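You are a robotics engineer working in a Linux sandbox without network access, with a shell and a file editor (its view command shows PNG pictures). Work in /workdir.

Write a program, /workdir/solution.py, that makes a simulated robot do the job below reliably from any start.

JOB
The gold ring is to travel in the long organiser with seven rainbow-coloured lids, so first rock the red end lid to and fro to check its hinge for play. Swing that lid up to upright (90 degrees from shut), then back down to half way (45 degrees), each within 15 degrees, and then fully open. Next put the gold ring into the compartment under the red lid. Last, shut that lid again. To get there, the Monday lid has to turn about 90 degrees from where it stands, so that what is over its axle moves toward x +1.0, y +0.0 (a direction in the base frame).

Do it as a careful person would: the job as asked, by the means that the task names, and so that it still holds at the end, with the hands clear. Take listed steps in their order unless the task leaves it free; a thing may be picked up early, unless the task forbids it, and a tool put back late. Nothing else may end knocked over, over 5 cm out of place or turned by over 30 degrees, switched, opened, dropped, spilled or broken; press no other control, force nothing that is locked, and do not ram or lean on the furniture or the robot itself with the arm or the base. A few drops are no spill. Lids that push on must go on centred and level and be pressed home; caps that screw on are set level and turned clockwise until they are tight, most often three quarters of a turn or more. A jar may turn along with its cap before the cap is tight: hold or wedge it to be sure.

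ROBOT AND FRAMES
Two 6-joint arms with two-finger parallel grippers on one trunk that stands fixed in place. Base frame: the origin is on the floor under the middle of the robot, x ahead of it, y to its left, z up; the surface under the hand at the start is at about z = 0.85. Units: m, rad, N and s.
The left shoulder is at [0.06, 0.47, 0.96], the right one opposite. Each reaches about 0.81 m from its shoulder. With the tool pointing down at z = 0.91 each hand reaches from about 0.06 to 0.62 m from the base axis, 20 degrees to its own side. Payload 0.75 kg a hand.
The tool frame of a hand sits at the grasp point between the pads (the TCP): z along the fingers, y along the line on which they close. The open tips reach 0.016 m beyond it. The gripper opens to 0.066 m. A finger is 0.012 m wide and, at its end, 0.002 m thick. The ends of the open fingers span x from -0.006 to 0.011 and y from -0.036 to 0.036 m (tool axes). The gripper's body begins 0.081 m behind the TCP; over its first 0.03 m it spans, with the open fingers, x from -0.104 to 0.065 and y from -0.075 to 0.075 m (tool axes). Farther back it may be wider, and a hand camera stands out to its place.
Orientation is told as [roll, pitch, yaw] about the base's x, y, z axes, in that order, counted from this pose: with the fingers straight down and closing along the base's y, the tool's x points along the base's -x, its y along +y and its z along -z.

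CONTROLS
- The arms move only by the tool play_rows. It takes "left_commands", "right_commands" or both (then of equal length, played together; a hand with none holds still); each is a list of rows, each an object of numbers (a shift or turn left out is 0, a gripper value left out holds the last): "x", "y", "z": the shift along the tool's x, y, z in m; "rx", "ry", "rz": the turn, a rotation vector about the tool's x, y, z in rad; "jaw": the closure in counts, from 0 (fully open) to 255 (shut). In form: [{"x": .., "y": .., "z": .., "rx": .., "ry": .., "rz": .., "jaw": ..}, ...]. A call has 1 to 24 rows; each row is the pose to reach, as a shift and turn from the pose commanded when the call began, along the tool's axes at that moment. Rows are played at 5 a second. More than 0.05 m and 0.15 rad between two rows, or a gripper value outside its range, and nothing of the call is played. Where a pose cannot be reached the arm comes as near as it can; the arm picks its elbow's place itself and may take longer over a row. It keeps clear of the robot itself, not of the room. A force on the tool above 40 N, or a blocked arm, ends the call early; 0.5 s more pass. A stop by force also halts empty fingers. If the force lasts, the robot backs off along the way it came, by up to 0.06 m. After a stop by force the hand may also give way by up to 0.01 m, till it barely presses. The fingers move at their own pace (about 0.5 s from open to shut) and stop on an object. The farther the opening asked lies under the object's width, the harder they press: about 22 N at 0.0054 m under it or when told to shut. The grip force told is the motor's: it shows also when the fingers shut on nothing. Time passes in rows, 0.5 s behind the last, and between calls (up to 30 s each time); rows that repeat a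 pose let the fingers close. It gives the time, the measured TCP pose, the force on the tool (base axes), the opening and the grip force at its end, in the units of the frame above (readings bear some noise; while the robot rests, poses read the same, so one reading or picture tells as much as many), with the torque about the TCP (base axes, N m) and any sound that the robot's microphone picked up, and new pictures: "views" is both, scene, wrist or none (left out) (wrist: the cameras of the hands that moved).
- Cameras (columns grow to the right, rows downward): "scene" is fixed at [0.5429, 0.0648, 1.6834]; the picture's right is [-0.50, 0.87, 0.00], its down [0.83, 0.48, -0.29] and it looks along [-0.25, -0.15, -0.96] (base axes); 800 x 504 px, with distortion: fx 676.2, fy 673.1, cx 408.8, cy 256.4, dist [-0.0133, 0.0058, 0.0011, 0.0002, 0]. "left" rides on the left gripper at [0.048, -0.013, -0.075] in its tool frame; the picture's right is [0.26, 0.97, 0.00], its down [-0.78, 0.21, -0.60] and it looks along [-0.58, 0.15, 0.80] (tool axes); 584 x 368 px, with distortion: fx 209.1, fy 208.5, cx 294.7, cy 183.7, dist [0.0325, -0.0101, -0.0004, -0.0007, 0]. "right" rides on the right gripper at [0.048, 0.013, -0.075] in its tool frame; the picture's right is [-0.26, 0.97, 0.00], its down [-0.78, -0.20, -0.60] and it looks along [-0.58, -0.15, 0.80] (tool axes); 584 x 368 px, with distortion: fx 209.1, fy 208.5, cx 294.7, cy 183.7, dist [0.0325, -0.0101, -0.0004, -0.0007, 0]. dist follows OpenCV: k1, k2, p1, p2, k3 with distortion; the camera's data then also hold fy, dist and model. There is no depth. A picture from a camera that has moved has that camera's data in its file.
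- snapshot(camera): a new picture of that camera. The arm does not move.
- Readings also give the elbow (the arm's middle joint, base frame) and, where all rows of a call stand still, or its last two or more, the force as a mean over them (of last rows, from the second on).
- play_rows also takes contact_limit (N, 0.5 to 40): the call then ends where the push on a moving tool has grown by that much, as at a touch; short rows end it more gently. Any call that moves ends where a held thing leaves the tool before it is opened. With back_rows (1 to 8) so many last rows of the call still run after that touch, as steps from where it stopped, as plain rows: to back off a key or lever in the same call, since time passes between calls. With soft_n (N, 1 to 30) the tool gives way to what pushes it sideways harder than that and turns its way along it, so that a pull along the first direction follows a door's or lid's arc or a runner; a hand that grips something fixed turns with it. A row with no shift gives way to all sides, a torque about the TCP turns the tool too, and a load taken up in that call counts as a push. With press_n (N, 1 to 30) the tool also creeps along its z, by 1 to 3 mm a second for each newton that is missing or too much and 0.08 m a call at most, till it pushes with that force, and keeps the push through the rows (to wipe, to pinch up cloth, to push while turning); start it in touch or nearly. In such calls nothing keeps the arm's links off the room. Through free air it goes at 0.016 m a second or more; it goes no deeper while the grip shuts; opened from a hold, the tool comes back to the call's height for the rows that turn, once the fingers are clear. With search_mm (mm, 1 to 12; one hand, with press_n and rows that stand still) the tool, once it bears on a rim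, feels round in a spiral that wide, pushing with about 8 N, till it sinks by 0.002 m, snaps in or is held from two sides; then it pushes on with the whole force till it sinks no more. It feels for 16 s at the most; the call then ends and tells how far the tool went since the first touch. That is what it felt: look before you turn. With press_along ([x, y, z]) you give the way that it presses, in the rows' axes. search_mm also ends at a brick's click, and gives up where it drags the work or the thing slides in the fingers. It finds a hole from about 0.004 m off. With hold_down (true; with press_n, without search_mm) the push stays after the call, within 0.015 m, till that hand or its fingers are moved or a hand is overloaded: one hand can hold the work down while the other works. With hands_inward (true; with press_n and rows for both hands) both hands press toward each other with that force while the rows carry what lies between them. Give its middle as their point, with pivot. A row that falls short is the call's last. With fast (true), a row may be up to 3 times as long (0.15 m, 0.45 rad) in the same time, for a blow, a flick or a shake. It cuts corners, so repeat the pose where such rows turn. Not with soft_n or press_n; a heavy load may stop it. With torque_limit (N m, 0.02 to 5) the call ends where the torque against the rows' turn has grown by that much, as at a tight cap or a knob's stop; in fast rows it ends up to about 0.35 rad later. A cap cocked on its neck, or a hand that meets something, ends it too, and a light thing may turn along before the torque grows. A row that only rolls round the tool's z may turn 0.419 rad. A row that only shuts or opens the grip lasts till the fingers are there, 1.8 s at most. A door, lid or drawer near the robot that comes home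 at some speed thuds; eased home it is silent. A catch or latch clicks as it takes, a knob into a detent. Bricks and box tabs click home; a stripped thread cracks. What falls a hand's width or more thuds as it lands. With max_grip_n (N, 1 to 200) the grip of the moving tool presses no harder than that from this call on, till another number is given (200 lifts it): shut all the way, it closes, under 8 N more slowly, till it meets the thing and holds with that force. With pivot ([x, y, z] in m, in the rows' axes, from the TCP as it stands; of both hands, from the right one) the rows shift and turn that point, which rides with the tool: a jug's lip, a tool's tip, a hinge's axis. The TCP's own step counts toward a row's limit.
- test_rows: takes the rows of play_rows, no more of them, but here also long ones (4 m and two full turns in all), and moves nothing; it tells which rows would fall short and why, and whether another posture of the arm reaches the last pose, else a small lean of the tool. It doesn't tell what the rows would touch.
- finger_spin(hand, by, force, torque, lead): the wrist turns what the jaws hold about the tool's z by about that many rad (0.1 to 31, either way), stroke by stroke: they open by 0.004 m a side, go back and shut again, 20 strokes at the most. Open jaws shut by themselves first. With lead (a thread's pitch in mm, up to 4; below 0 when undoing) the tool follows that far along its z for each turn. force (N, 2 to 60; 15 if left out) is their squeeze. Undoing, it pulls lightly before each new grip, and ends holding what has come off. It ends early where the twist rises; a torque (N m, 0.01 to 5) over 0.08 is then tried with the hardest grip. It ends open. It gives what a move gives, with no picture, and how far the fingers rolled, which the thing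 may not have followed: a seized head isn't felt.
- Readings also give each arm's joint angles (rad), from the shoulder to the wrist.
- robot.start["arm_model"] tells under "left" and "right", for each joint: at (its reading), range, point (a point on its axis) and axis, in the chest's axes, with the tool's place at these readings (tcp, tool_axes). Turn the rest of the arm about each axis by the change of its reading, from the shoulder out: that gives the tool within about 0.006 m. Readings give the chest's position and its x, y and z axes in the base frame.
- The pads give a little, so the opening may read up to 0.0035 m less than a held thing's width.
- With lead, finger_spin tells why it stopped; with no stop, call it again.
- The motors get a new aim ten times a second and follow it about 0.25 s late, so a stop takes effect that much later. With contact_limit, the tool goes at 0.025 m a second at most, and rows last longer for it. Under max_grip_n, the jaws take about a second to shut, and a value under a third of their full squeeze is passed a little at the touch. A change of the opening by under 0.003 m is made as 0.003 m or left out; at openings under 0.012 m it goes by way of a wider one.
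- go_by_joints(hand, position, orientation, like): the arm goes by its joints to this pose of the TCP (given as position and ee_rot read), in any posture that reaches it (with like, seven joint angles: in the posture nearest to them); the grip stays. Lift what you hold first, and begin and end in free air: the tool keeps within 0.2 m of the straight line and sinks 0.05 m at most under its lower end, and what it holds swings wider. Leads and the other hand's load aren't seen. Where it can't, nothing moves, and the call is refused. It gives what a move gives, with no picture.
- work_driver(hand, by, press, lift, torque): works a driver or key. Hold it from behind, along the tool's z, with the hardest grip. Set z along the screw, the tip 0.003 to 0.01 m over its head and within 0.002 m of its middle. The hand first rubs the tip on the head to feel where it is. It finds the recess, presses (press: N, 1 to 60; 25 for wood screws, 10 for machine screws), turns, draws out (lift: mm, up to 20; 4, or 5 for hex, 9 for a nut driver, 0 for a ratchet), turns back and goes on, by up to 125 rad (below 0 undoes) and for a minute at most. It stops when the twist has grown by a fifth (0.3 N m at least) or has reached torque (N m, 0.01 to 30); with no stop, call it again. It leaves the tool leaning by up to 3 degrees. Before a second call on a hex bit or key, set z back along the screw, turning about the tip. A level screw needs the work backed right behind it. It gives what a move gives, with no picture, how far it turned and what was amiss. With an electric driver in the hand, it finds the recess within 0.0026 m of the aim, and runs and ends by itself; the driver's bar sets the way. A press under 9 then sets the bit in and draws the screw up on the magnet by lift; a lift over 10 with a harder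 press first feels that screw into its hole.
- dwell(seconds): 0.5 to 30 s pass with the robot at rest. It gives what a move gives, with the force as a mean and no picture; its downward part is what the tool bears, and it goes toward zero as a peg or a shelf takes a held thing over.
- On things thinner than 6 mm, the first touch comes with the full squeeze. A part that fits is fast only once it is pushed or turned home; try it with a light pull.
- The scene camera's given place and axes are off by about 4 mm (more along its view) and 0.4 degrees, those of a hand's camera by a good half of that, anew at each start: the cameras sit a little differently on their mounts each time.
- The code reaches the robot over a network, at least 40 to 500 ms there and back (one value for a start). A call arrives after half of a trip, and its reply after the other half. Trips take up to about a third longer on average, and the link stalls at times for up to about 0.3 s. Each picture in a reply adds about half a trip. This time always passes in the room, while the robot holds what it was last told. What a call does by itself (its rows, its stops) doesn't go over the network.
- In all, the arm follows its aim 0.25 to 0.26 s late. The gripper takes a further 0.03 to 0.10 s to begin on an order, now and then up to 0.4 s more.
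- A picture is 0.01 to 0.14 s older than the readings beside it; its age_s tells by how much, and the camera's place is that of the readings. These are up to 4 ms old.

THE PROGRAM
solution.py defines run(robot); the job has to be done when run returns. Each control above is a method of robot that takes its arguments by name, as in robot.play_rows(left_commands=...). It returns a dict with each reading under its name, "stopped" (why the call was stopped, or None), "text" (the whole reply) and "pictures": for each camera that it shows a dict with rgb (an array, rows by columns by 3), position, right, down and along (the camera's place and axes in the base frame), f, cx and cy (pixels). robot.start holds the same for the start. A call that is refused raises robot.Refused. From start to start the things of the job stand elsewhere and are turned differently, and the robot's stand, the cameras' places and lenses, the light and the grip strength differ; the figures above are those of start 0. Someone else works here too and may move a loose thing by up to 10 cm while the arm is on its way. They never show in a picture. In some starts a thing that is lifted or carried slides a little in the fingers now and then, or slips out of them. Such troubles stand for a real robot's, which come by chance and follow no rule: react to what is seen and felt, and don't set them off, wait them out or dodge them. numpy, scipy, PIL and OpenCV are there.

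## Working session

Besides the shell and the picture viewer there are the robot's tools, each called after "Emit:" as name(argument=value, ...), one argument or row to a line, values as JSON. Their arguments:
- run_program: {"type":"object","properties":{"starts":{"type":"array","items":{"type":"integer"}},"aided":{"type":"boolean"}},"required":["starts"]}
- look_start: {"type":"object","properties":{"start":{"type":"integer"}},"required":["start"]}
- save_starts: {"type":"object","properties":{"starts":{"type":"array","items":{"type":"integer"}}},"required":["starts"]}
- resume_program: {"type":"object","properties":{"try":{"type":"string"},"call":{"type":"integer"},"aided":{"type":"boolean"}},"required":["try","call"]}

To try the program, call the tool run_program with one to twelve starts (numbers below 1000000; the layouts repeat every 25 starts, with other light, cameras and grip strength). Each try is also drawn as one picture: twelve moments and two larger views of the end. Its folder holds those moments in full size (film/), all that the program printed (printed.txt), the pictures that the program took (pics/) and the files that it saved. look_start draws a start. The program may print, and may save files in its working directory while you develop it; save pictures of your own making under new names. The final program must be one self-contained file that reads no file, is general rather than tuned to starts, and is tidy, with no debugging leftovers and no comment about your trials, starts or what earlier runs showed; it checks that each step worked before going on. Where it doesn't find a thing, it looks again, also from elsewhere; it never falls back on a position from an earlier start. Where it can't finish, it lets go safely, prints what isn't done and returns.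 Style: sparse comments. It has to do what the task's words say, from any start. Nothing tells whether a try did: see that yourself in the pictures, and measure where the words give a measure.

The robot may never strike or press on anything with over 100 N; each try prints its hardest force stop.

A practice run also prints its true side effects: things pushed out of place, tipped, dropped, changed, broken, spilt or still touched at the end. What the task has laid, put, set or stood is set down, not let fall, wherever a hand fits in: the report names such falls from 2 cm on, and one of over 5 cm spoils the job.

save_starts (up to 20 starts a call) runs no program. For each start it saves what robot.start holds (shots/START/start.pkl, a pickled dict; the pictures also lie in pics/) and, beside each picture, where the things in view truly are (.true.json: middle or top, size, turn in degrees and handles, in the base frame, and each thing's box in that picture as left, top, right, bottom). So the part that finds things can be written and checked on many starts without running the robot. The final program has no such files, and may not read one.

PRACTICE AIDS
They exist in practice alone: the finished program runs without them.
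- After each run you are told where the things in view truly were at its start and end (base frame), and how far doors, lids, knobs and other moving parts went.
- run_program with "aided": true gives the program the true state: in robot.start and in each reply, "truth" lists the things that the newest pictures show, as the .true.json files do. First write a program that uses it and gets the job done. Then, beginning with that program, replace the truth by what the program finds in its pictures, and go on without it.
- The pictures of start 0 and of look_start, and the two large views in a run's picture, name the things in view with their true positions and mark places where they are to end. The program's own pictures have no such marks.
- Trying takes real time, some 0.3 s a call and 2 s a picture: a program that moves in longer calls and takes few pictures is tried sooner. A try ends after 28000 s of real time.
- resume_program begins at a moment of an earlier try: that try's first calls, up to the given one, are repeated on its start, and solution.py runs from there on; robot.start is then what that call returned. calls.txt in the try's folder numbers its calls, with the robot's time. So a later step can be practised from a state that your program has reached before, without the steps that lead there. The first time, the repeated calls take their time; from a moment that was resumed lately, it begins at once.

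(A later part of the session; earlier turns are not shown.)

Emit:
run_program(
  starts=[1,2,3,4,5,6],
  aided=true,
)

```text
start 1: the program ran to its end; ended at 222 s after 117 calls; force stops 0; side effects: none; picture: runs/021_start1/film.png
truly, at the start (base frame, m): Monday lid middle [0.477, -0.036, 0.876], turned to -0.0 degrees (shut 0.0, open 120.0); gold ring middle [0.454, 0.111, 0.853], turned 169.0 degrees; Monday compartment top [0.48, -0.036, 0.853], turned -90.0 degrees; Thursday lid middle [0.477, -0.14, 0.876], turned to -0.0 degrees (shut 0.0, open 120.0); Friday lid middle [0.477, -0.175, 0.876], turned to -0.0 degrees (shut 0.0, open 120.0); Wednesday lid middle [0.477, -0.105, 0.876], turned to -0.0 degrees (shut 0.0, open 120.0); Saturday lid middle [0.477, -0.209, 0.876], turned to -0.0 degrees (shut 0.0, open 120.0); Tuesday lid middle [0.477, -0.071, 0.876], turned to -0.0 degrees (shut 0.0, open 120.0); weekly pill organiser middle [0.48, -0.14, 0.862], turned -90.0 degrees; Sunday lid middle [0.477, -0.244, 0.876], turned to -0.0 degrees (shut 0.0, open 120.0); travel bottle cap middle [0.61, 0.18, 0.968], turned -80.0 degrees; mixing cup middle [0.6, 0.07, 0.885], turned -90.0 degrees; travel bottle middle [0.61, 0.18, 0.911], turned -80.0 degrees; sponge middle [0.62, -0.36, 0.866]; vitamin caplet middle [0.693, -0.095, 0.857], turned -90.0 degrees; vitamin caplet middle [0.693, -0.07, 0.857], turned -90.0 degrees
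truly, at the end (base frame, m): Monday lid middle [0.489, -0.032, 0.876], turned to 0.0 degrees (shut 0.0, open 120.0); Monday compartment top [0.492, -0.032, 0.853], turned -91.0 degrees; Sunday lid middle [0.485, -0.239, 0.876], turned to -0.0 degrees (shut 0.0, open 120.0); Saturday lid middle [0.486, -0.205, 0.876], turned to -0.0 degrees (shut 0.0, open 120.0); Friday lid middle [0.487, -0.17, 0.876], turned to -0.0 degrees (shut 0.0, open 120.0); Thursday lid middle [0.487, -0.136, 0.876], turned to -0.0 degrees (shut 0.0, open 120.0); weekly pill organiser middle [0.49, -0.136, 0.862], turned -91.0 degrees; Wednesday lid middle [0.488, -0.101, 0.876], turned to -0.0 degrees (shut 0.0, open 120.0); Tuesday lid middle [0.489, -0.067, 0.876], turned to -0.0 degrees (shut 0.0, open 120.0); travel bottle cap middle [0.61, 0.18, 0.968], turned -80.0 degrees; measuring jug middle [0.63, 0.33, 0.922], turned 110.0 degrees; travel bottle middle [0.61, 0.18, 0.911], turned -80.0 degrees; sponge middle [0.62, -0.36, 0.866]
truly, parts that move: Monday lid turns from 0 (shut) to 120 (open) degrees: -0 at the start, -0 to 120 on the way, 0 at the end; Thursday lid turns from 0 (shut) to 120 (open) degrees: -0 at the start, -0 to -0 on the way, -0 at the end; Friday lid turns from 0 (shut) to 120 (open) degrees: -0 at the start, -0 to -0 on the way, -0 at the end; Wednesday lid turns from 0 (shut) to 120 (open) degrees: -0 at the start, -0 to -0 on the way, -0 at the end; Saturday lid turns from 0 (shut) to 120 (open) degrees: -0 at the start, -0 to -0 on the way, -0 at the end; Tuesday lid turns from 0 (shut) to 120 (open) degrees: -0 at the start, -0 to -0 on the way, -0 at the end; Sunday lid turns from 0 (shut) to 120 (open) degrees: -0 at the start, -0 to -0 on the way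, -0 at the end; hand wash bottle pump slides from 0 (shut) to 12 (open) mm: -0 at the start, -0 to -0 on the way, -0 at the end
Done.

start 2: the program ran to its end; ended at 160 s after 116 calls; force stops 0; side effects: none; picture: runs/021_start2/film.png
truly, at the start (base frame, m): Monday lid middle [0.527, -0.036, 0.876], turned to -0.0 degrees (shut 0.0, open 120.0); gold ring middle [0.426, 0.054, 0.853], turned -67.0 degrees; Monday compartment top [0.53, -0.036, 0.853], turned -90.0 degrees; Thursday lid middle [0.527, -0.14, 0.876], turned to -0.0 degrees (shut 0.0, open 120.0); Wednesday lid middle [0.527, -0.106, 0.876], turned to -0.0 degrees (shut 0.0, open 120.0); Friday lid middle [0.527, -0.175, 0.876], turned to -0.0 degrees (shut 0.0, open 120.0); Tuesday lid middle [0.527, -0.071, 0.876], turned to -0.0 degrees (shut 0.0, open 120.0); Saturday lid middle [0.527, -0.209, 0.876], turned to -0.0 degrees (shut 0.0, open 120.0); weekly pill organiser middle [0.53, -0.14, 0.862], turned -90.0 degrees; Sunday lid middle [0.527, -0.244, 0.876], turned to -0.0 degrees (shut 0.0, open 120.0); travel bottle cap middle [0.66, 0.18, 0.968], turned -80.0 degrees; mixing cup middle [0.65, 0.07, 0.885], turned -90.0 degrees; travel bottle middle [0.66, 0.18, 0.911], turned -80.0 degrees
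truly, at the end (base frame, m): Monday lid middle [0.545, -0.016, 0.876], turned to -0.0 degrees (shut 0.0, open 120.0); Monday compartment top [0.549, -0.016, 0.853], turned -92.0 degrees; Sunday lid middle [0.537, -0.224, 0.876], turned to -0.0 degrees (shut 0.0, open 120.0); Saturday lid middle [0.539, -0.189, 0.876], turned to -0.0 degrees (shut 0.0, open 120.0); Friday lid middle [0.54, -0.155, 0.876], turned to -0.0 degrees (shut 0.0, open 120.0); Thursday lid middle [0.541, -0.12, 0.876], turned to -0.0 degrees (shut 0.0, open 120.0); weekly pill organiser middle [0.545, -0.12, 0.862], turned -92.0 degrees; Wednesday lid middle [0.543, -0.085, 0.876], turned to -0.0 degrees (shut 0.0, open 120.0); Tuesday lid middle [0.544, -0.051, 0.876], turned to -0.0 degrees (shut 0.0, open 120.0)
truly, parts that move: Monday lid turns from 0 (shut) to 120 (open) degrees: -0 at the start, -0 to 120 on the way, -0 at the end; Thursday lid turns from 0 (shut) to 120 (open) degrees: -0 at the start, -0 to -0 on the way, -0 at the end; Wednesday lid turns from 0 (shut) to 120 (open) degrees: -0 at the start, -0 to -0 on the way, -0 at the end; Friday lid turns from 0 (shut) to 120 (open) degrees: -0 at the start, -0 to -0 on the way, -0 at the end; Tuesday lid turns from 0 (shut) to 120 (open) degrees: -0 at the start, -0 to -0 on the way, -0 at the end; Saturday lid turns from 0 (shut) to 120 (open) degrees: -0 at the start, -0 to -0 on the way, -0 at the end; Sunday lid turns from 0 (shut) to 120 (open) degrees: -0 at the start, -0 to -0 on the way, -0 at the end
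Done.

start 3: the program ran to its end; ended at 183 s after 115 calls; force stops 0; side effects: none; picture: runs/021_start3/film.png
truly, at the start (base frame, m): Monday lid middle [0.527, -0.036, 0.876], turned to -0.0 degrees (shut 0.0, open 120.0); gold ring middle [0.348, -0.086, 0.853], turned 65.0 degrees; Monday compartment top [0.53, -0.036, 0.853], turned -90.0 degrees; Thursday lid middle [0.527, -0.14, 0.876], turned to -0.0 degrees (shut 0.0, open 120.0); Friday lid middle [0.527, -0.175, 0.876], turned to -0.0 degrees (shut 0.0, open 120.0); Wednesday lid middle [0.527, -0.105, 0.876], turned to -0.0 degrees (shut 0.0, open 120.0); Saturday lid middle [0.527, -0.209, 0.876], turned to -0.0 degrees (shut 0.0, open 120.0); Tuesday lid middle [0.527, -0.071, 0.876], turned to -0.0 degrees (shut 0.0, open 120.0); Sunday lid middle [0.527, -0.244, 0.876], turned to -0.0 degrees (shut 0.0, open 120.0); weekly pill organiser middle [0.53, -0.14, 0.862], turned -90.0 degrees; travel bottle cap middle [0.66, 0.18, 0.968], turned -80.0 degrees; mixing cup middle [0.65, 0.07, 0.885], turned -90.0 degrees; travel bottle middle [0.66, 0.18, 0.911], turned -80.0 degrees; sponge middle [0.67, -0.36, 0.866]
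truly, at the end (base frame, m): Monday lid middle [0.543, -0.019, 0.876], turned to -0.0 degrees (shut 0.0, open 120.0); Monday compartment top [0.546, -0.019, 0.853], turned -92.0 degrees; Sunday lid middle [0.535, -0.226, 0.876], turned to -0.0 degrees (shut 0.0, open 120.0); Saturday lid middle [0.536, -0.191, 0.876], turned to -0.0 degrees (shut 0.0, open 120.0); Friday lid middle [0.537, -0.157, 0.876], turned to -0.0 degrees (shut 0.0, open 120.0); Thursday lid middle [0.539, -0.122, 0.876], turned to -0.0 degrees (shut 0.0, open 120.0); weekly pill organiser middle [0.542, -0.122, 0.862], turned -92.0 degrees; Wednesday lid middle [0.54, -0.088, 0.876], turned to -0.0 degrees (shut 0.0, open 120.0); Tuesday lid middle [0.541, -0.053, 0.876], turned to -0.0 degrees (shut 0.0, open 120.0); travel bottle cap middle [0.66, 0.18, 0.968], turned -80.0 degrees
truly, parts that move: Monday lid turns from 0 (shut) to 120 (open) degrees: -0 at the start, -0 to 120 on the way, -0 at the end; Thursday lid turns from 0 (shut) to 120 (open) degrees: -0 at the start, -0 to -0 on the way, -0 at the end; Friday lid turns from 0 (shut) to 120 (open) degrees: -0 at the start, -0 to -0 on the way, -0 at the end; Wednesday lid turns from 0 (shut) to 120 (open) degrees: -0 at the start, -0 to -0 on the way, -0 at the end; Saturday lid turns from 0 (shut) to 120 (open) degrees: -0 at the start, -0 to -0 on the way, -0 at the end; Tuesday lid turns from 0 (shut) to 120 (open) degrees: -0 at the start, -0 to -0 on the way, -0 at the end; Sunday lid turns from 0 (shut) to 120 (open) degrees: -0 at the start, -0 to -0 on the way, -0 at the end
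Done.

start 4: the program ran to its end; ended at 95 s after 72 calls; force stops 0; side effects: none; picture: runs/021_start4/film.png
truly, at the start (base frame, m): Monday lid middle [0.477, -0.036, 0.876], turned to -0.0 degrees (shut 0.0, open 120.0); gold ring middle [0.3, -0.036, 0.853], turned 22.0 degrees; Monday compartment top [0.48, -0.036, 0.853], turned -90.0 degrees; Thursday lid middle [0.477, -0.14, 0.876], turned to -0.0 degrees (shut 0.0, open 120.0); Friday lid middle [0.477, -0.175, 0.876], turned to -0.0 degrees (shut 0.0, open 120.0); Wednesday lid middle [0.477, -0.105, 0.876], turned to -0.0 degrees (shut 0.0, open 120.0); Saturday lid middle [0.477, -0.209, 0.876], turned to -0.0 degrees (shut 0.0, open 120.0); Tuesday lid middle [0.477, -0.071, 0.876], turned to -0.0 degrees (shut 0.0, open 120.0); weekly pill organiser middle [0.48, -0.14, 0.862], turned -90.0 degrees; Sunday lid middle [0.477, -0.244, 0.876], turned to -0.0 degrees (shut 0.0, open 120.0); travel bottle cap middle [0.61, 0.18, 0.968], turned -80.0 degrees; mixing cup middle [0.6, 0.07, 0.885], turned -90.0 degrees; travel bottle middle [0.61, 0.18, 0.911], turned -80.0 degrees; sponge middle [0.62, -0.36, 0.866]; vitamin caplet middle [0.693, -0.095, 0.857], turned -90.0 degrees; vitamin caplet middle [0.693, -0.07, 0.857], turned -90.0 degrees
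truly, at the end (base frame, m): Monday lid middle [0.526, -0.026, 0.897], turned to 120.0 degrees (shut 0.0, open 120.0); gold ring middle [0.3, -0.036, 0.853], turned 22.0 degrees; Monday compartment top [0.488, -0.026, 0.853], turned -90.0 degrees; Sunday lid middle [0.483, -0.233, 0.876], turned to -0.0 degrees (shut 0.0, open 120.0); Saturday lid middle [0.484, -0.199, 0.876], turned to -0.0 degrees (shut 0.0, open 120.0); Friday lid middle [0.484, -0.164, 0.876], turned to -0.0 degrees (shut 0.0, open 120.0); Thursday lid middle [0.484, -0.13, 0.876], turned to -0.0 degrees (shut 0.0, open 120.0); weekly pill organiser middle [0.487, -0.13, 0.862], turned -90.0 degrees; Wednesday lid middle [0.484, -0.095, 0.876], turned to -0.0 degrees (shut 0.0, open 120.0); Tuesday lid middle [0.485, -0.061, 0.876], turned to -0.0 degrees (shut 0.0, open 120.0); travel bottle cap middle [0.61, 0.18, 0.968], turned -80.0 degrees; measuring jug middle [0.63, 0.33, 0.922], turned 110.0 degrees; travel bottle middle [0.61, 0.18, 0.911], turned -80.0 degrees; sponge middle [0.62, -0.36, 0.866]; silver ring middle [0.61, 0.472, 0.857], turned -90.0 degrees
truly, parts that move: Monday lid turns from 0 (shut) to 120 (open) degrees: -0 at the start, -0 to 120 on the way, 120 at the end; Thursday lid turns from 0 (shut) to 120 (open) degrees: -0 at the start, -0 to -0 on the way, -0 at the end; Friday lid turns from 0 (shut) to 120 (open) degrees: -0 at the start, -0 to -0 on the way, -0 at the end; Wednesday lid turns from 0 (shut) to 120 (open) degrees: -0 at the start, -0 to -0 on the way, -0 at the end; Saturday lid turns from 0 (shut) to 120 (open) degrees: -0 at the start, -0 to -0 on the way, -0 at the end; Tuesday lid turns from 0 (shut) to 120 (open) degrees: -0 at the start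, -0 to -0 on the way, -0 at the end; Sunday lid turns from 0 (shut) to 120 (open) degrees: -0 at the start, -0 to -0 on the way, -0 at the end
Setback while putting the ring in: the left arm cannot reach.
Setback while putting the ring in: the left arm cannot reach.
Setback while putting the ring in: the left arm cannot reach.
Setback while putting the ring in: the left arm cannot reach.
Setback while putting the ring in: the left arm cannot reach.
Not done: putting the ring in, shutting the lid.

start 5: the program ran to its end; ended at 86 s after 73 calls; force stops 0; side effects: none; picture: runs/021_start5/film.png
truly, at the start (base frame, m): Monday lid middle [0.477, -0.036, 0.876], turned to -0.0 degrees (shut 0.0, open 120.0); gold ring middle [0.384, 0.015, 0.853], turned -107.0 degrees; Monday compartment top [0.48, -0.036, 0.853], turned -90.0 degrees; Thursday lid middle [0.477, -0.14, 0.876], turned to -0.0 degrees (shut 0.0, open 120.0); Friday lid middle [0.477, -0.175, 0.876], turned to -0.0 degrees (shut 0.0, open 120.0); Wednesday lid middle [0.477, -0.105, 0.876], turned to -0.0 degrees (shut 0.0, open 120.0); Saturday lid middle [0.477, -0.209, 0.876], turned to -0.0 degrees (shut 0.0, open 120.0); Tuesday lid middle [0.477, -0.071, 0.876], turned to -0.0 degrees (shut 0.0, open 120.0); weekly pill organiser middle [0.48, -0.14, 0.862], turned -90.0 degrees; Sunday lid middle [0.477, -0.244, 0.876], turned to -0.0 degrees (shut 0.0, open 120.0); travel bottle cap middle [0.61, 0.18, 0.968], turned -80.0 degrees; mixing cup middle [0.6, 0.07, 0.885], turned -90.0 degrees; travel bottle middle [0.61, 0.18, 0.911], turned -80.0 degrees; sponge middle [0.62, -0.36, 0.866]; vitamin caplet middle [0.693, -0.095, 0.857], turned -90.0 degrees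; vitamin caplet middle [0.693, -0.07, 0.857], turned -90.0 degrees
truly, at the end (base frame, m): Monday lid middle [0.531, -0.027, 0.897], turned to 120.0 degrees (shut 0.0, open 120.0); gold ring middle [0.384, 0.015, 0.853], turned -107.0 degrees; Monday compartment top [0.493, -0.026, 0.853], turned -92.0 degrees; Sunday lid middle [0.484, -0.233, 0.876], turned to -0.0 degrees (shut 0.0, open 120.0); Saturday lid middle [0.485, -0.199, 0.876], turned to -0.0 degrees (shut 0.0, open 120.0); Friday lid middle [0.486, -0.164, 0.876], turned to -0.0 degrees (shut 0.0, open 120.0); Thursday lid middle [0.487, -0.13, 0.876], turned to -0.0 degrees (shut 0.0, open 120.0); weekly pill organiser middle [0.49, -0.13, 0.862], turned -92.0 degrees; Wednesday lid middle [0.488, -0.095, 0.876], turned to -0.0 degrees (shut 0.0, open 120.0); Tuesday lid middle [0.489, -0.06, 0.876], turned to -0.0 degrees (shut 0.0, open 120.0); travel bottle cap middle [0.61, 0.18, 0.968], turned -80.0 degrees; travel bottle middle [0.61, 0.18, 0.911], turned -80.0 degrees; measuring jug middle [0.63, 0.33, 0.922], turned 110.0 degrees; sponge middle [0.62, -0.36, 0.866]
truly, parts that move: Monday lid turns from 0 (shut) to 120 (open) degrees: -0 at the start, -0 to 120 on the way, 120 at the end; Thursday lid turns from 0 (shut) to 120 (open) degrees: -0 at the start, -0 to -0 on the way, -0 at the end; Friday lid turns from 0 (shut) to 120 (open) degrees: -0 at the start, -0 to -0 on the way, -0 at the end; Wednesday lid turns from 0 (shut) to 120 (open) degrees: -0 at the start, -0 to -0 on the way, -0 at the end; Saturday lid turns from 0 (shut) to 120 (open) degrees: -0 at the start, -0 to -0 on the way, -0 at the end; Tuesday lid turns from 0 (shut) to 120 (open) degrees: -0 at the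 start, -0 to -0 on the way, -0 at the end; Sunday lid turns from 0 (shut) to 120 (open) degrees: -0 at the start, -0 to -0 on the way, -0 at the end
Setback while putting the ring in: the left arm cannot reach.
Setback while putting the ring in: the left arm cannot reach.
Setback while putting the ring in: the left arm cannot reach.
Setback while putting the ring in: the left arm cannot reach.
Setback while putting the ring in: the left arm cannot reach.
Not done: putting the ring in, shutting the lid.

start 6: the program ran to its end; ended at 156 s after 117 calls; force stops 0; side effects: none; picture: runs/021_start6/film.png
truly, at the start (base frame, m): Monday lid middle [0.427, -0.086, 0.876], turned to -0.0 degrees (shut 0.0, open 120.0); gold ring middle [0.48, -0.049, 0.853], turned 118.0 degrees; Monday compartment top [0.43, -0.086, 0.853], turned -90.0 degrees; Friday lid middle [0.427, -0.225, 0.876], turned to -0.0 degrees (shut 0.0, open 120.0); Saturday lid middle [0.427, -0.259, 0.876], turned to -0.0 degrees (shut 0.0, open 120.0); Thursday lid middle [0.427, -0.19, 0.876], turned to -0.0 degrees (shut 0.0, open 120.0); Sunday lid middle [0.427, -0.294, 0.876], turned to -0.0 degrees (shut 0.0, open 120.0); Wednesday lid middle [0.427, -0.155, 0.876], turned to -0.0 degrees (shut 0.0, open 120.0); weekly pill organiser middle [0.43, -0.19, 0.862], turned -90.0 degrees; Tuesday lid middle [0.427, -0.121, 0.876], turned to -0.0 degrees (shut 0.0, open 120.0); travel bottle cap middle [0.56, 0.13, 0.968], turned -80.0 degrees; mixing cup middle [0.55, 0.02, 0.885], turned -90.0 degrees; travel bottle middle [0.56, 0.13, 0.911], turned -80.0 degrees; sponge middle [0.57, -0.41, 0.866]; hand wash bottle pump middle [0.665, 0.03, 1.009], slid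 to -0.0 (shut 0.0, open 0.012); toothbrush head middle [0.727, -0.24, 1.023], turned -90.0 degrees
truly, at the end (base frame, m): Monday lid middle [0.473, -0.084, 0.876], turned to -0.0 degrees (shut 0.0, open 120.0); gold ring middle [0.475, -0.083, 0.856], turned 125.0 degrees; Monday compartment top [0.477, -0.085, 0.853], turned -100.0 degrees; Sunday lid middle [0.438, -0.289, 0.876], turned to -0.0 degrees (shut 0.0, open 120.0); Saturday lid middle [0.444, -0.254, 0.876], turned to -0.0 degrees (shut 0.0, open 120.0); Friday lid middle [0.45, -0.22, 0.876], turned to -0.0 degrees (shut 0.0, open 120.0); Thursday lid middle [0.456, -0.186, 0.876], turned to -0.0 degrees (shut 0.0, open 120.0); weekly pill organiser middle [0.459, -0.187, 0.862], turned -100.0 degrees; Wednesday lid middle [0.462, -0.152, 0.876], turned to -0.0 degrees (shut 0.0, open 120.0); Tuesday lid middle [0.467, -0.118, 0.876], turned to -0.0 degrees (shut 0.0, open 120.0); measuring jug middle [0.58, 0.28, 0.922], turned 110.0 degrees; travel bottle cap middle [0.56, 0.13, 0.968], turned -80.0 degrees; travel bottle middle [0.56, 0.13, 0.911], turned -80.0 degrees; sponge middle [0.57, -0.41, 0.866]; silver ring middle [0.56, 0.422, 0.857], turned -90.0 degrees; jewellery dish middle [0.58, 0.47, 0.858], turned -90.0 degrees
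truly, parts that move: Monday lid turns from 0 (shut) to 120 (open) degrees: -0 at the start, -0 to 120 on the way, -0 at the end; Friday lid turns from 0 (shut) to 120 (open) degrees: -0 at the start, -0 to -0 on the way, -0 at the end; Saturday lid turns from 0 (shut) to 120 (open) degrees: -0 at the start, -0 to -0 on the way, -0 at the end; Thursday lid turns from 0 (shut) to 120 (open) degrees: -0 at the start, -0 to -0 on the way, -0 at the end; Sunday lid turns from 0 (shut) to 120 (open) degrees: -0 at the start, -0 to -0 on the way, -0 at the end; Wednesday lid turns from 0 (shut) to 120 (open) degrees: -0 at the start, -0 to -0 on the way, -0 at the end; Tuesday lid turns from 0 (shut) to 120 (open) degrees: -0 at the start, -0 to -0 on the way, -0 at the end; hand wash bottle pump slides from 0 (shut) to 12 (open) mm: -0 at the start, -0 to -0 on the way, -0 at the end
Setback while putting the ring in: the ring is not where it was.
Done.
```

```bash
cd /workdir/dev; python3 sm.py 021
```

```text
Traceback (most recent call last):
  File "/workdir/dev/sm.py", line 22, in <module>
    if r: ring=[float(x) for x in r[1].split(',')]
                ~~~~~^^^
ValueError: could not convert string to float: ' 853. ])'
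```

```bash
cd /workdir; ls; ls dev; wc -l dev/p_*.py; cat dev/p_head.py dev/p_arm.py dev/p_hand.py
```

```text
__pycache__
dev
pics
runs
shots
solution.py
start0
alog.py
ba.py
base.py
build.sh
e1.py
e2.py
e3.py
e4.py
e5.py
e6.py
e7.py
e8.py
e9.py
fing.py
geo.py
ik1.py
ik2.py
ik3.py
ik4.py
l1.py
l2.py
lg.sh
mont.py
p_arm.py
p_hand.py
p_head.py
p_job.py
p_ring.py
p_vision.py
p_vision_old.py
r0.py
r1.py
rep.sh
sm.py
t1.py
t2.py
t3.py
tips.py
util.py
vis.py
x_base.py
x_base_old.py
x_debug.py
   34 dev/p_arm.py
  120 dev/p_hand.py
   70 dev/p_head.py
  319 dev/p_job.py
   66 dev/p_ring.py
  276 dev/p_vision.py
  262 dev/p_vision_old.py
 1147 total
"""Rock the red lid of the pill organiser, put the gold ring under it and shut it."""
import itertools

import cv2
import numpy as np
from scipy.optimize import least_squares
from scipy.spatial.transform import Rotation

COUNTER_Z = 0.85
DOWN = np.diag([-1.0, 1.0, -1.0])
X, Y, Z = np.eye(3)
TIP_X, TIP_Z = 0.0037, 0.016
TIP = np.array([TIP_X, 0, TIP_Z])
FULL_OPENING = 0.066

# Box frame: origin mid-hinge of the red lid, x away from the lids' tabs, y toward the red end.
BOX_HEIGHT, BOX_DEPTH = 0.024, 0.045
LID_LENGTH, LID_WIDTH, LID_THICK, LID_PITCH = 0.052, 0.0325, 0.003, 0.03467
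EDGE_BIAS = 0.4
RING_RADIUS, RING_HEIGHT, RING_OPENING, RING_SETBACK = 0.011, 0.006, 0.038, 0.004
LID_HUES = np.array([1.0, 24.0, 47.0, 125.0, 174.0, 222.0, 270.0])
LID_HUE_SPAN = np.array([13.0, 11.0, 13.0, 28.0, 20.0, 20.0, 24.0])
LID_MIN_SAT = np.array([0.42, 0.48, 0.48, 0.25, 0.3, 0.33, 0.25])


class Setback(Exception):
    """A step went wrong in a way that a fresh attempt may mend."""


def turn(axis, degrees):
    return Rotation.from_rotvec(np.radians(degrees) * np.asarray(axis, float)).as_matrix()


def aim(heading, lean, roll):
    """Tool axes with the fingers leaning toward a heading; roll 0 puts the camera on the low side."""
    return turn(Z, heading) @ turn(Y, -lean) @ turn(Z, roll) @ DOWN


def rotvec(matrix):
    return Rotation.from_matrix(matrix).as_rotvec()


def unit(v):
    return v / np.linalg.norm(v, axis=-1, keepdims=True)


class Pose:
    def __init__(self, p=(0, 0, 0), R=np.eye(3)):
        self.p, self.R = np.array(p, float), np.array(R, float)

    def __mul__(self, other):
        return Pose(self(other.p), self.R @ other.R)

    def __call__(self, points):
        return np.asarray(points, float) @ self.R.T + self.p

    def inv(self):
        return Pose(-self.p @ self.R, self.R.T)

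    def moved(self, shift, spin=(0, 0, 0)):
        return Pose(self.p + shift, Rotation.from_rotvec(spin).as_matrix() @ self.R)


def between(a, b, shift, spin):
    """Evenly spaced poses from after a up to b."""
    way, twist = b.p - a.p, rotvec(b.R @ a.R.T)
    count = max(1, int(np.ceil(max(np.linalg.norm(way) / shift, np.linalg.norm(twist) / spin))))
    return [a.moved(way * i / count, twist * i / count) for i in range(1, count + 1)]


class Chain:
    """An arm's kinematics."""

    def __init__(self, model, chest):
        used = [i for i, axis in enumerate(model['axis']) if np.linalg.norm(axis) > 0.5]
        self.used = used
        self.rest = np.array(model['at'])[used]
        self.limits = np.array(model['range'])[used]
        self.points = chest(np.array(model['point'])[used])
        self.axes = unit(np.array(model['axis'])[used] @ chest.R.T)
        self.tool = chest * Pose(model['tcp'], Rotation.from_matrix(np.array(model['tool_axes']).T).as_matrix())

    def forward(self, q):
        turns = Rotation.from_rotvec(self.axes * (q - self.rest)[:, None]).as_matrix()
        p, R, points, axes = np.zeros(3), np.eye(3), [], []
        for point, axis, step in zip(self.points, self.axes, turns):
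            points.append(p + R @ point)
            axes.append(R @ axis)
            p, R = p + R @ (point - step @ point), R @ step
        tool = Pose(p, R) * self.tool
        return tool, np.hstack([np.cross(axes, tool.p - np.array(points)), axes]).T

    def solve(self, pose, q):
        """Joint angles for the pose, found from q on, or None."""
        for _ in range(30):
            tool, J = self.forward(q)
            error = np.r_[pose.p - tool.p, rotvec(pose.R @ tool.R.T)]
            if np.abs(error).max() < 2e-5:
                return q
            step = J.T @ np.linalg.solve(J @ J.T + 1e-5 * np.eye(6), error)
            q = np.clip(q + step * min(1, 0.4 / np.abs(step).max()), *self.limits.T)
        return None


class Hand:
    """Moves an arm by the true pose of its tool, allowing for the joints' friction."""

    def __init__(self, robot, name):
        self.robot, self.name, self.reply, self.other = robot, name, robot.start, None
        self.side = 1 if name == 'left' else -1
        self.chain = Chain(robot.start['arm_model'][name],
                           Pose(robot.start['chest position'], np.array(robot.start['chest axes']).T))
        self.command = self.read
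        self.given_mount = self.mount = self.read.inv() * View(robot.start['pictures'][name]).pose
        self.fix = Pose()
        self.clicked = False
        # How far each joint's command leads it while it turns backward and forward.
        self.slack = np.array([[-3, -33, -8, -3, -8, -3], [3, 8, 10, 3, 3, 3]]) / 1000

    @property
    def read(self):
        return Pose(self.reply[self.name + '_position'],
                    Rotation.from_euler('xyz', self.reply[self.name + '_ee_rot']).as_matrix() @ DOWN)

    @property
    def pose(self):
        return self.read * self.fix

    @property
    def opening(self):
        return self.reply[self.name + '_grip_width']

    @property
    def force(self):
        return np.array(self.reply[self.name + '_force'])

    def joints(self, pose, near=None):
        if near is None:
            near = np.array(self.reply[self.name + '_joint angles'])[self.chain.used]
        q = self.chain.solve(pose, near)
        if q is None:
            raise Setback(f'the {self.name} arm cannot reach')
        return q

    def bend(self, goal):
        """The elbow's angle at a goal, 0 if out of reach. Near full stretch, friction reads as a large force."""
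        q = self.chain.rest
        for pose in between(self.chain.tool, goal, 0.1, 0.5):
            q = self.chain.solve(pose, q)
            if q is None:
                return 0.0
        return q[2] if q[4] > 0.25 else 0.0

    def play(self, commands, jaw=None):
        poses = [pose for a, b in zip([self.command] + commands, commands) for pose in between(a, b, 0.045, 0.14)]
        for first in range(0, len(poses), 24):
            rows = []
            for pose in poses[first:first + 24]:
                step = self.command.inv() * pose
                rows.append(dict(zip(('x', 'y', 'z', 'rx', 'ry', 'rz'), np.r_[step.p, rotvec(step.R)].tolist())))
                if jaw is not None:
                    rows[-1]['jaw'] = jaw
            self.reply = self.other.reply = self.robot.play_rows(**{self.name + '_commands': rows})
            self.command = pose
            self.clicked |= 'click' in self.reply['text']
            if self.reply['stopped']:
                self.command, self.other.command = self.read, self.other.read
                raise Setback(f'the {self.name} arm was stopped')

    def grip(self, opening):
        self.play([self.command] * 3, jaw=round(255 * (1 - opening / FULL_OPENING)))

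    def move(self, *goals, step=0.02):
        path = [self.read]
        for goal in goals:
            path += between(path[-1], goal * self.fix.inv(), step, 6 * step)
        q = self.joints(self.read)
        lead = self.joints(self.command) - q
        anchor, way, commands = q, np.zeros(6), []
        for pose in path[1:]:
            last, q = q, self.joints(pose, q)
            turning = np.abs(q - anchor) > 0.001
            way = np.where(turning, np.sign(q - anchor), way)
            anchor = np.where(turning, q, anchor)
            before, lead = lead, np.select([way < 0, way > 0], self.slack, lead)
            if np.abs(lead - before)[1] > 0.01:
                commands.append(self.chain.forward(last + lead)[0])
            commands.append(self.chain.forward(q + lead)[0])
        self.play(commands)
        return way

    def settle(self, goal, within=0.0012):
        """Goes to a pose in free air as exactly as the arm can, learning its slack."""
        for _ in range(4):
            way = self.move(goal)
            lead = self.joints(self.command) - self.joints(self.read)
            self.slack += 0.6 * (lead - self.slack) * np.array([way < 0, way > 0])
            if np.linalg.norm(self.pose.p - goal.p) < within:
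                break

    def shove(self, rise, bias=np.zeros(3)):
        """Moves the command up or down against something, easing off any sideways force."""
        self.play([self.command.moved(rise * Z + 0.0001 * (self.force + bias) * [1, 1, 0])])

    def lower(self, goal):
        """Sinks to a pose, or until the fingers rest on something."""
        self.move(goal, step=0.004)
        for _ in range(4):
            if self.pose.p[2] < goal.p[2] + 0.001 or self.force[2] > 11:
                break
            self.shove(-0.003)

    def park(self):
        rest = Pose([0.25, 0.29 * self.side, COUNTER_Z + 0.21], DOWN)
        if np.linalg.norm(self.pose.p - rest.p) > 0.03:
            back = self.pose.moved(-0.025 * self.pose.R[:, 2])
            self.move(back, back.moved(max(0.001, COUNTER_Z + 0.12 - back.p[2]) * Z), rest, step=0.03)

    def view(self):
        view = View(self.robot.snapshot(camera=self.name)['pictures'][self.name])
        view.read = view.pose * self.given_mount.inv()
        if self.mount is self.given_mount:
            self.mount = find_mount(view, self.mount, self.opening) or self.mount
        return view
```

```bash
cd /workdir; cat dev/p_job.py
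```

```text
FIRST_LOOK, NEXT_LOOK = (0.012, 0.006, 4.0, 4.0), (0.005, 0.0015, 0.8, 2.0)
WELL = np.array([-BOX_DEPTH / 2, 0, 0])
HOOK_AXES, HOOK_POST = aim(-75, 65, 90), np.array([-0.075, 0.02, 0.035])
NAIL = np.array([-0.0012, FULL_OPENING / 2, TIP_Z])
SWING_AXES, SWING_POST = aim(57, 52, -90), np.array([-0.03, -0.055, 0.045])


class Job:
    def __init__(self, robot):
        self.robot = robot
        self.left, self.right = Hand(robot, 'left'), Hand(robot, 'right')
        self.left.other, self.right.other = self.right, self.left
        self.box, self.angle, self.lid_seen = None, 0.0, False
        self.taken = None

    def at(self, point, axes, part=TIP):
        """The tool's pose that puts a part of it at a point of the box frame."""
        return self.box * Pose(np.asarray(point) - axes @ part, axes)

    def withdraw(self):
        """Sets the ring back if it is in the fingers, and takes both hands away."""
        if self.taken:
            hand, pose = self.taken
            if self.holds_ring(hand):
                hand.move(hand.pose.moved(0.02 * Z), pose.moved(0.04 * Z))
                hand.lower(pose)
                hand.grip(RING_OPENING)
            self.taken = None
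        self.left.park()
        self.right.park()

    def views(self):
        """Pictures of the counter with their cameras' poses: from the fixed camera, then from each hand."""
        self.withdraw()
        view = View(self.robot.snapshot(camera='scene')['pictures']['scene'])
        yield view, view.pose
        for hand, ahead in itertools.product((self.right, self.left), (0.3, 0.42)):
            hand.move(Pose([ahead, 0.18 * hand.side, COUNTER_Z + 0.17], aim(-50 * hand.side, 35, 180)), step=0.03)
            view = hand.view()
            hand.park()
            yield view, view.read * hand.fix * hand.mount

    def survey(self):
        for view, eye in self.views():
            self.box = find_box(view, eye)
            if self.box is not None:
                return
        raise Setback('the organiser was not found')

    def look(self, hand, doubt=NEXT_LOOK):
        """Corrects the places of the box and the tool and the lid's angle; tells whether that worked."""
        view = hand.view()
        found = locate_tool(view, self.box.inv() * view.read * hand.fix, hand.mount, doubt)
        if found is None:
            return False
        tool, angle = found
        if doubt is NEXT_LOOK:
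            slew = rotvec((view.read * hand.fix).R @ (self.box * tool).R.T)[2]
            self.box = self.box.moved(0, slew * Z)
        self.box = self.box.moved((view.read.p - (self.box * tool).p) * [1, 1, 0])
        hand.fix = view.read.inv() * self.box * tool
        self.lid_seen = angle is not None
        self.angle = angle if self.lid_seen else self.angle
        return True

    def watch(self, hand, point, axes, part=TIP, doubt=FIRST_LOOK, lid=True):
        """Goes to a point from which the box shows and measures the lid, shifting the view if need be."""
        for shift in ((0, 0, 0), (-0.015, -0.015, 0.015), (0, -0.01, 0.04)):
            hand.move(self.at(np.add(point, shift), axes, part))
            if self.look(hand, doubt) and (self.lid_seen or not lid):
                return
            doubt = FIRST_LOOK
        raise Setback(f'the {hand.name} camera did not show the organiser')

    def press(self, hand, point, axes, force):
        """Presses on a lid with shut fingers, until the force is reached or a catch clicks."""
        hand.grip(0)
        hand.settle(self.at(point + 0.009 * Z, axes), 0.002)
        hand.move(self.at(point - 0.003 * Z, axes), step=0.005)
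        for _ in range(18):
            if 'click' in hand.reply['text'] or hand.force[2] > force:
                break
            hand.shove(-0.007)

    def unlatch(self):
        """The right hand holds the box down while a left fingertip lifts the red lid's tab."""
        holder, hook = self.right, self.left
        axes, spot = aim(90, 35, -90), np.array([-0.04, -2 * LID_PITCH, LID_THICK])
        self.watch(holder, spot + 0.05 * Z, axes)
        if self.angle > 38:
            return
        self.press(holder, spot, axes, 25)
        hook.grip(FULL_OPENING)
        self.watch(hook, HOOK_POST + 0.02 * Z, HOOK_AXES, NAIL)
        for _ in range(4):
            self.lift_tab(hook)
            self.watch(hook, HOOK_POST, HOOK_AXES, NAIL, NEXT_LOOK)
            if self.angle > 38:
                break
        holder.move(holder.pose.moved(0.05 * Z), step=0.01)
        hook.park()
        if self.angle < 38:
            raise Setback('the red lid did not come open')

    def lift_tab(self, hand):
        def nail(x, z):
            return self.at([x, 0.002, z], HOOK_AXES, NAIL)

        hand.settle(nail(-0.064, 0.004), 0.002)
        self.look(hand)
        hand.settle(nail(-0.058, -0.011))
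        hand.move(nail(-0.0455, -0.011), step=0.003)
        for _ in range(30):
            hand.shove(0.005, 3 * X)
            height = self.box.inv()(hand.pose(NAIL))[2]
            if height > 0.004:
                break
        else:
            raise Setback('the tab did not give')
        if height < 0.018:
            hand.move(nail(-0.04, 0.013), nail(-0.027, 0.024), step=0.004)

    def touch(self, angle, side, gap=0.0):
        """The pose at which the shut fingers meet the lid's underside (side 1) or top (side -1) at an angle."""
        lid = turn(Y, angle)
        spot = np.array([-0.034, -0.005, 0])
        points = (finger_points(0) - TIP) @ SWING_AXES.T @ lid + spot
        heights = points[(points[:, 0] > -LID_LENGTH) & (np.abs(points[:, 1]) < LID_WIDTH / 2), 2]
        spot[2] = -heights.max() - gap if side > 0 else LID_THICK - heights.min() + gap
        return self.at(lid @ spot, SWING_AXES)

    def swing(self, side, target, within):
        """The right fingers come in from the side and nudge the lid up (side 1) or down (side -1) to an angle."""
        hand = self.right
        for _ in range(3):
            if side * (target - self.angle) < within:
                break
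            aside = -0.028 * self.box.R[:, 1]
            start, end = self.touch(self.angle, side, 0.007), self.touch(target, side, 0.007)
            hand.settle(start.moved(aside), 0.003)
            hand.settle(start, 0.003)
            hand.move(*[self.touch(angle, side) for angle in np.linspace(self.angle, target, 7)], step=0.004)
            hand.move(end, end.moved(aside), step=0.008)
            self.watch(hand, SWING_POST, SWING_AXES, doubt=NEXT_LOOK)
        if not -within < side * (self.angle - target) < 11:
            raise Setback(f'the red lid stands at {self.angle:.0f} degrees, not {target}')

    def begin_swing(self):
        if self.angle < 38:
            self.unlatch()
        self.right.grip(0)
        self.watch(self.right, SWING_POST, SWING_AXES)
        if self.angle < 33:
            raise Setback('the red lid is too far down')

    def rock(self):
        self.begin_swing()
        if self.angle > 98:
            self.swing(-1, 55, 15)
        self.swing(1, 88, 6)
        self.swing(-1, 45, 7)
        self.swing(1, 119, 7)

    def clearance(self, pose, opening):
        """The least distance of the gripper from the box and its lid."""
        body = list(itertools.product(np.linspace(-0.104, 0.065, 6), np.linspace(-0.04, 0.04, 5), (-0.081, -0.111)))
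        points = (self.box.inv() * pose)(np.vstack([finger_points(opening), body]))
        blocks = ((points, [-LID_LENGTH, -6.5 * LID_PITCH, -1], [0, 0.0185, LID_THICK]),
                  (points @ turn(Y, self.angle), LID_CORNERS[0], LID_CORNERS[-1]))
        return min(np.linalg.norm(p - p.clip(low, high), axis=1).min() for p, low, high in blocks)

    def level_axes(self, hand, heading, lean):
        """Level jaws, with the camera on the side from which it sees the row of lids."""
        return aim(-hand.side * heading, lean, 180 if hand is self.left else 0)

    def across(self, hand, point, leans):
        """The steepest axes with the jaws across the box that reach a point well: (ease, lean, axes)."""
        options = []
        for lean in leans:
            axes = self.level_axes(hand, min(85, 100 - 0.7 * lean), lean)
            options.append((min(hand.bend(self.at(point, axes)), 1.15) - 0.004 * lean, lean, axes))
        return max(options, key=lambda option: option[0])

    def post(self, hand):
        return WELL + ([-0.015, 0.025, 0.02] if hand is self.left else [-0.05, -0.06, 0.02])

    def plan_ring(self, ring):
        """The hand and its axes for taking the ring and for setting it down in the compartment."""
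        plans = []
        for hand in (self.left, self.right):
            ease, put_lean, put = self.across(hand, WELL, (15, 25, 35, 40))
            for lean, heading in itertools.product(range(max(put_lean - 20, 5), put_lean + 1, 10), range(0, 121, 15)):
                take = self.level_axes(hand, heading, lean)
                pose = Pose(ring - take @ TIP - RING_HEIGHT / 2 * Z, take)
                room = self.clearance(pose, RING_OPENING)
                score = (min(hand.bend(pose), 1.15) + ease + 40 * min(room, 0.012)
                         - 0.004 * lean - 0.001 * abs(heading - 65) + 0.1 * (hand is self.left))
                plans.append((score, hand, take, put))
        return max(plans, key=lambda plan: plan[0])[1:]

    def spot_ring(self):
        for view, eye in self.views():
            self.box = find_box(view, eye) or self.box
            ring, strength = find_ring(view, eye, self.box.p, 0.35)
            if strength > 0.09:
                return ring
        raise Setback('the ring was not found')

    def holds_ring(self, hand):
        return 0.015 < hand.opening < 0.024

    def take_ring(self, hand, ring, axes):
        """Takes the ring by its outside; gives its centre in the tool frame."""
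        sole = min((finger_points(0) - TIP) @ axes[2])
        grasp = TIP + axes.T @ ((sole + RING_HEIGHT / 2) * Z - RING_SETBACK * (axes[:, 2] * [1, 1, 0]))

        def over(height):
            return Pose(ring - axes @ grasp + height * Z, axes)

        hand.move(over(0.11), over(0.06), step=0.03)
        hand.grip(RING_OPENING)
        for height, doubt in ((0.03, 0.012), (0.012, 0.005), (0, 0.004)):
            view = hand.view()
            ring = sight_ring(view, view.read * hand.fix * hand.mount, ring, np.array([doubt, doubt, doubt / 2]))
            if ring is None:
                raise Setback('the ring is not where it was')
            if height:
                hand.settle(over(height), 0.002)
        hand.lower(over(-0.004))
        view = hand.view()
        sight_ring(view, view.read * hand.fix * hand.mount, ring, np.array([doubt, doubt, doubt / 2]))
        self.taken = hand, hand.pose
        hand.grip(0)
        hand.move(hand.pose.moved(0.034 * Z), step=0.008)
        self.check_grip(hand)
        return grasp

    def check_grip(self, hand):
        if not self.holds_ring(hand):
            raise Setback('the ring is not in the fingers')

    def put_ring(self, hand, grasp, axes):
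        if self.box.inv()(hand.pose(grasp))[0] > -0.04:
            hand.move(self.at([-0.045, 0.05, 0.018], axes, grasp))
        self.watch(hand, self.post(hand), axes, grasp, lid=False)
        self.check_grip(hand)
        if self.angle < 100:
            raise Setback('the red lid is no longer open')
        hand.move(self.at(WELL + [-0.03, 0, 0.016], axes, grasp), self.at(WELL + 0.014 * Z, axes, grasp))
        self.look(hand)
        hand.settle(self.at(WELL + 0.011 * Z, axes, grasp), 0.002)
        self.check_grip(hand)
        hand.lower(self.at(WELL - 0.007 * Z, axes, grasp))
        hand.view()
        self.taken = None
        hand.grip(2 * RING_RADIUS + 0.003)
        hand.move(self.at(WELL + 0.025 * Z, axes, grasp), step=0.006)

    def stow_ring(self):
        for _ in range(3):
            ring = self.spot_ring()
            if (np.abs(self.box.inv()(ring) - WELL)[:2] < [0.015, 0.011]).all():
                return
            if self.angle < 100:
                self.begin_swing()
                self.swing(1, 119, 7)
                continue
            hand, take, put = self.plan_ring(ring)
            self.put_ring(hand, self.take_ring(hand, ring, take), put)
        raise Setback('the ring is not in the compartment')

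    def shut(self):
        """The far pad of the open jaws draws the lid down, then the shut fingers press it home."""
        behind = np.array([0.004, 0, 0.05])
        ease, hand, axes = max(((ease + 0.1 * (hand is self.left), hand, axes) for hand in (self.left, self.right)
                                for ease, _, axes in [self.across(hand, behind, (25, 35, 45, 50))]), key=lambda o: o[0])
        hand.other.park()
        hand.grip(FULL_OPENING)
        self.watch(hand, self.post(hand) + 0.035 * Z, axes, lid=False)
        if self.angle > 20:
            pad = np.array([TIP_X, FULL_OPENING / 2 * np.sign(axes[0, 1]), TIP_Z])
            arc = [turn(Y, angle) @ [-0.036, 0, 0.005] + max(0, -0.016 * np.cos(np.radians(angle))) * X
                   for angle in np.linspace(self.angle, 6, 12)]
            start = arc[0] + 0.01 * X
            hand.move(self.at([start[0], 0, 0.062], axes, pad), self.at(start + 0.003 * Z, axes, pad), step=0.01)
            hand.move(*[self.at(point, axes, pad) for point in arc], step=0.005)
            hand.move(hand.pose.moved(0.02 * Z))
            self.watch(hand, self.post(hand) + 0.02 * Z, axes, doubt=NEXT_LOOK)
            if self.angle > 30:
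                raise Setback('the red lid did not come down')
        spot = np.array([-0.04, 0, LID_THICK])
        self.press(hand, spot, self.across(hand, spot, (15, 25, 35))[2], 34)
        hand.move(hand.pose.moved(0.03 * Z), step=0.008)
        self.left.park()
        self.right.grip(0)
        self.watch(self.right, SWING_POST, SWING_AXES)
        if self.angle > 2.5:
            raise Setback('the red lid is not home')


def run(robot):
    job = Job(robot)
    steps = {'rocking the red lid': job.rock, 'putting the ring in': job.stow_ring, 'shutting the lid': job.shut}
    job.left.view()
    job.right.view()
    for name, step in list(steps.items()):
        for attempt in range(5):
            try:
                if attempt or job.box is None:
                    job.survey()
                step()
                del steps[name]
                break
            except (Setback, robot.Refused) as trouble:
                print(f'Setback while {name}: {trouble}.')
        else:
            break
    job.withdraw()
    print('Not done: ' + ', '.join(steps) + '.' if steps else 'Done.')
```

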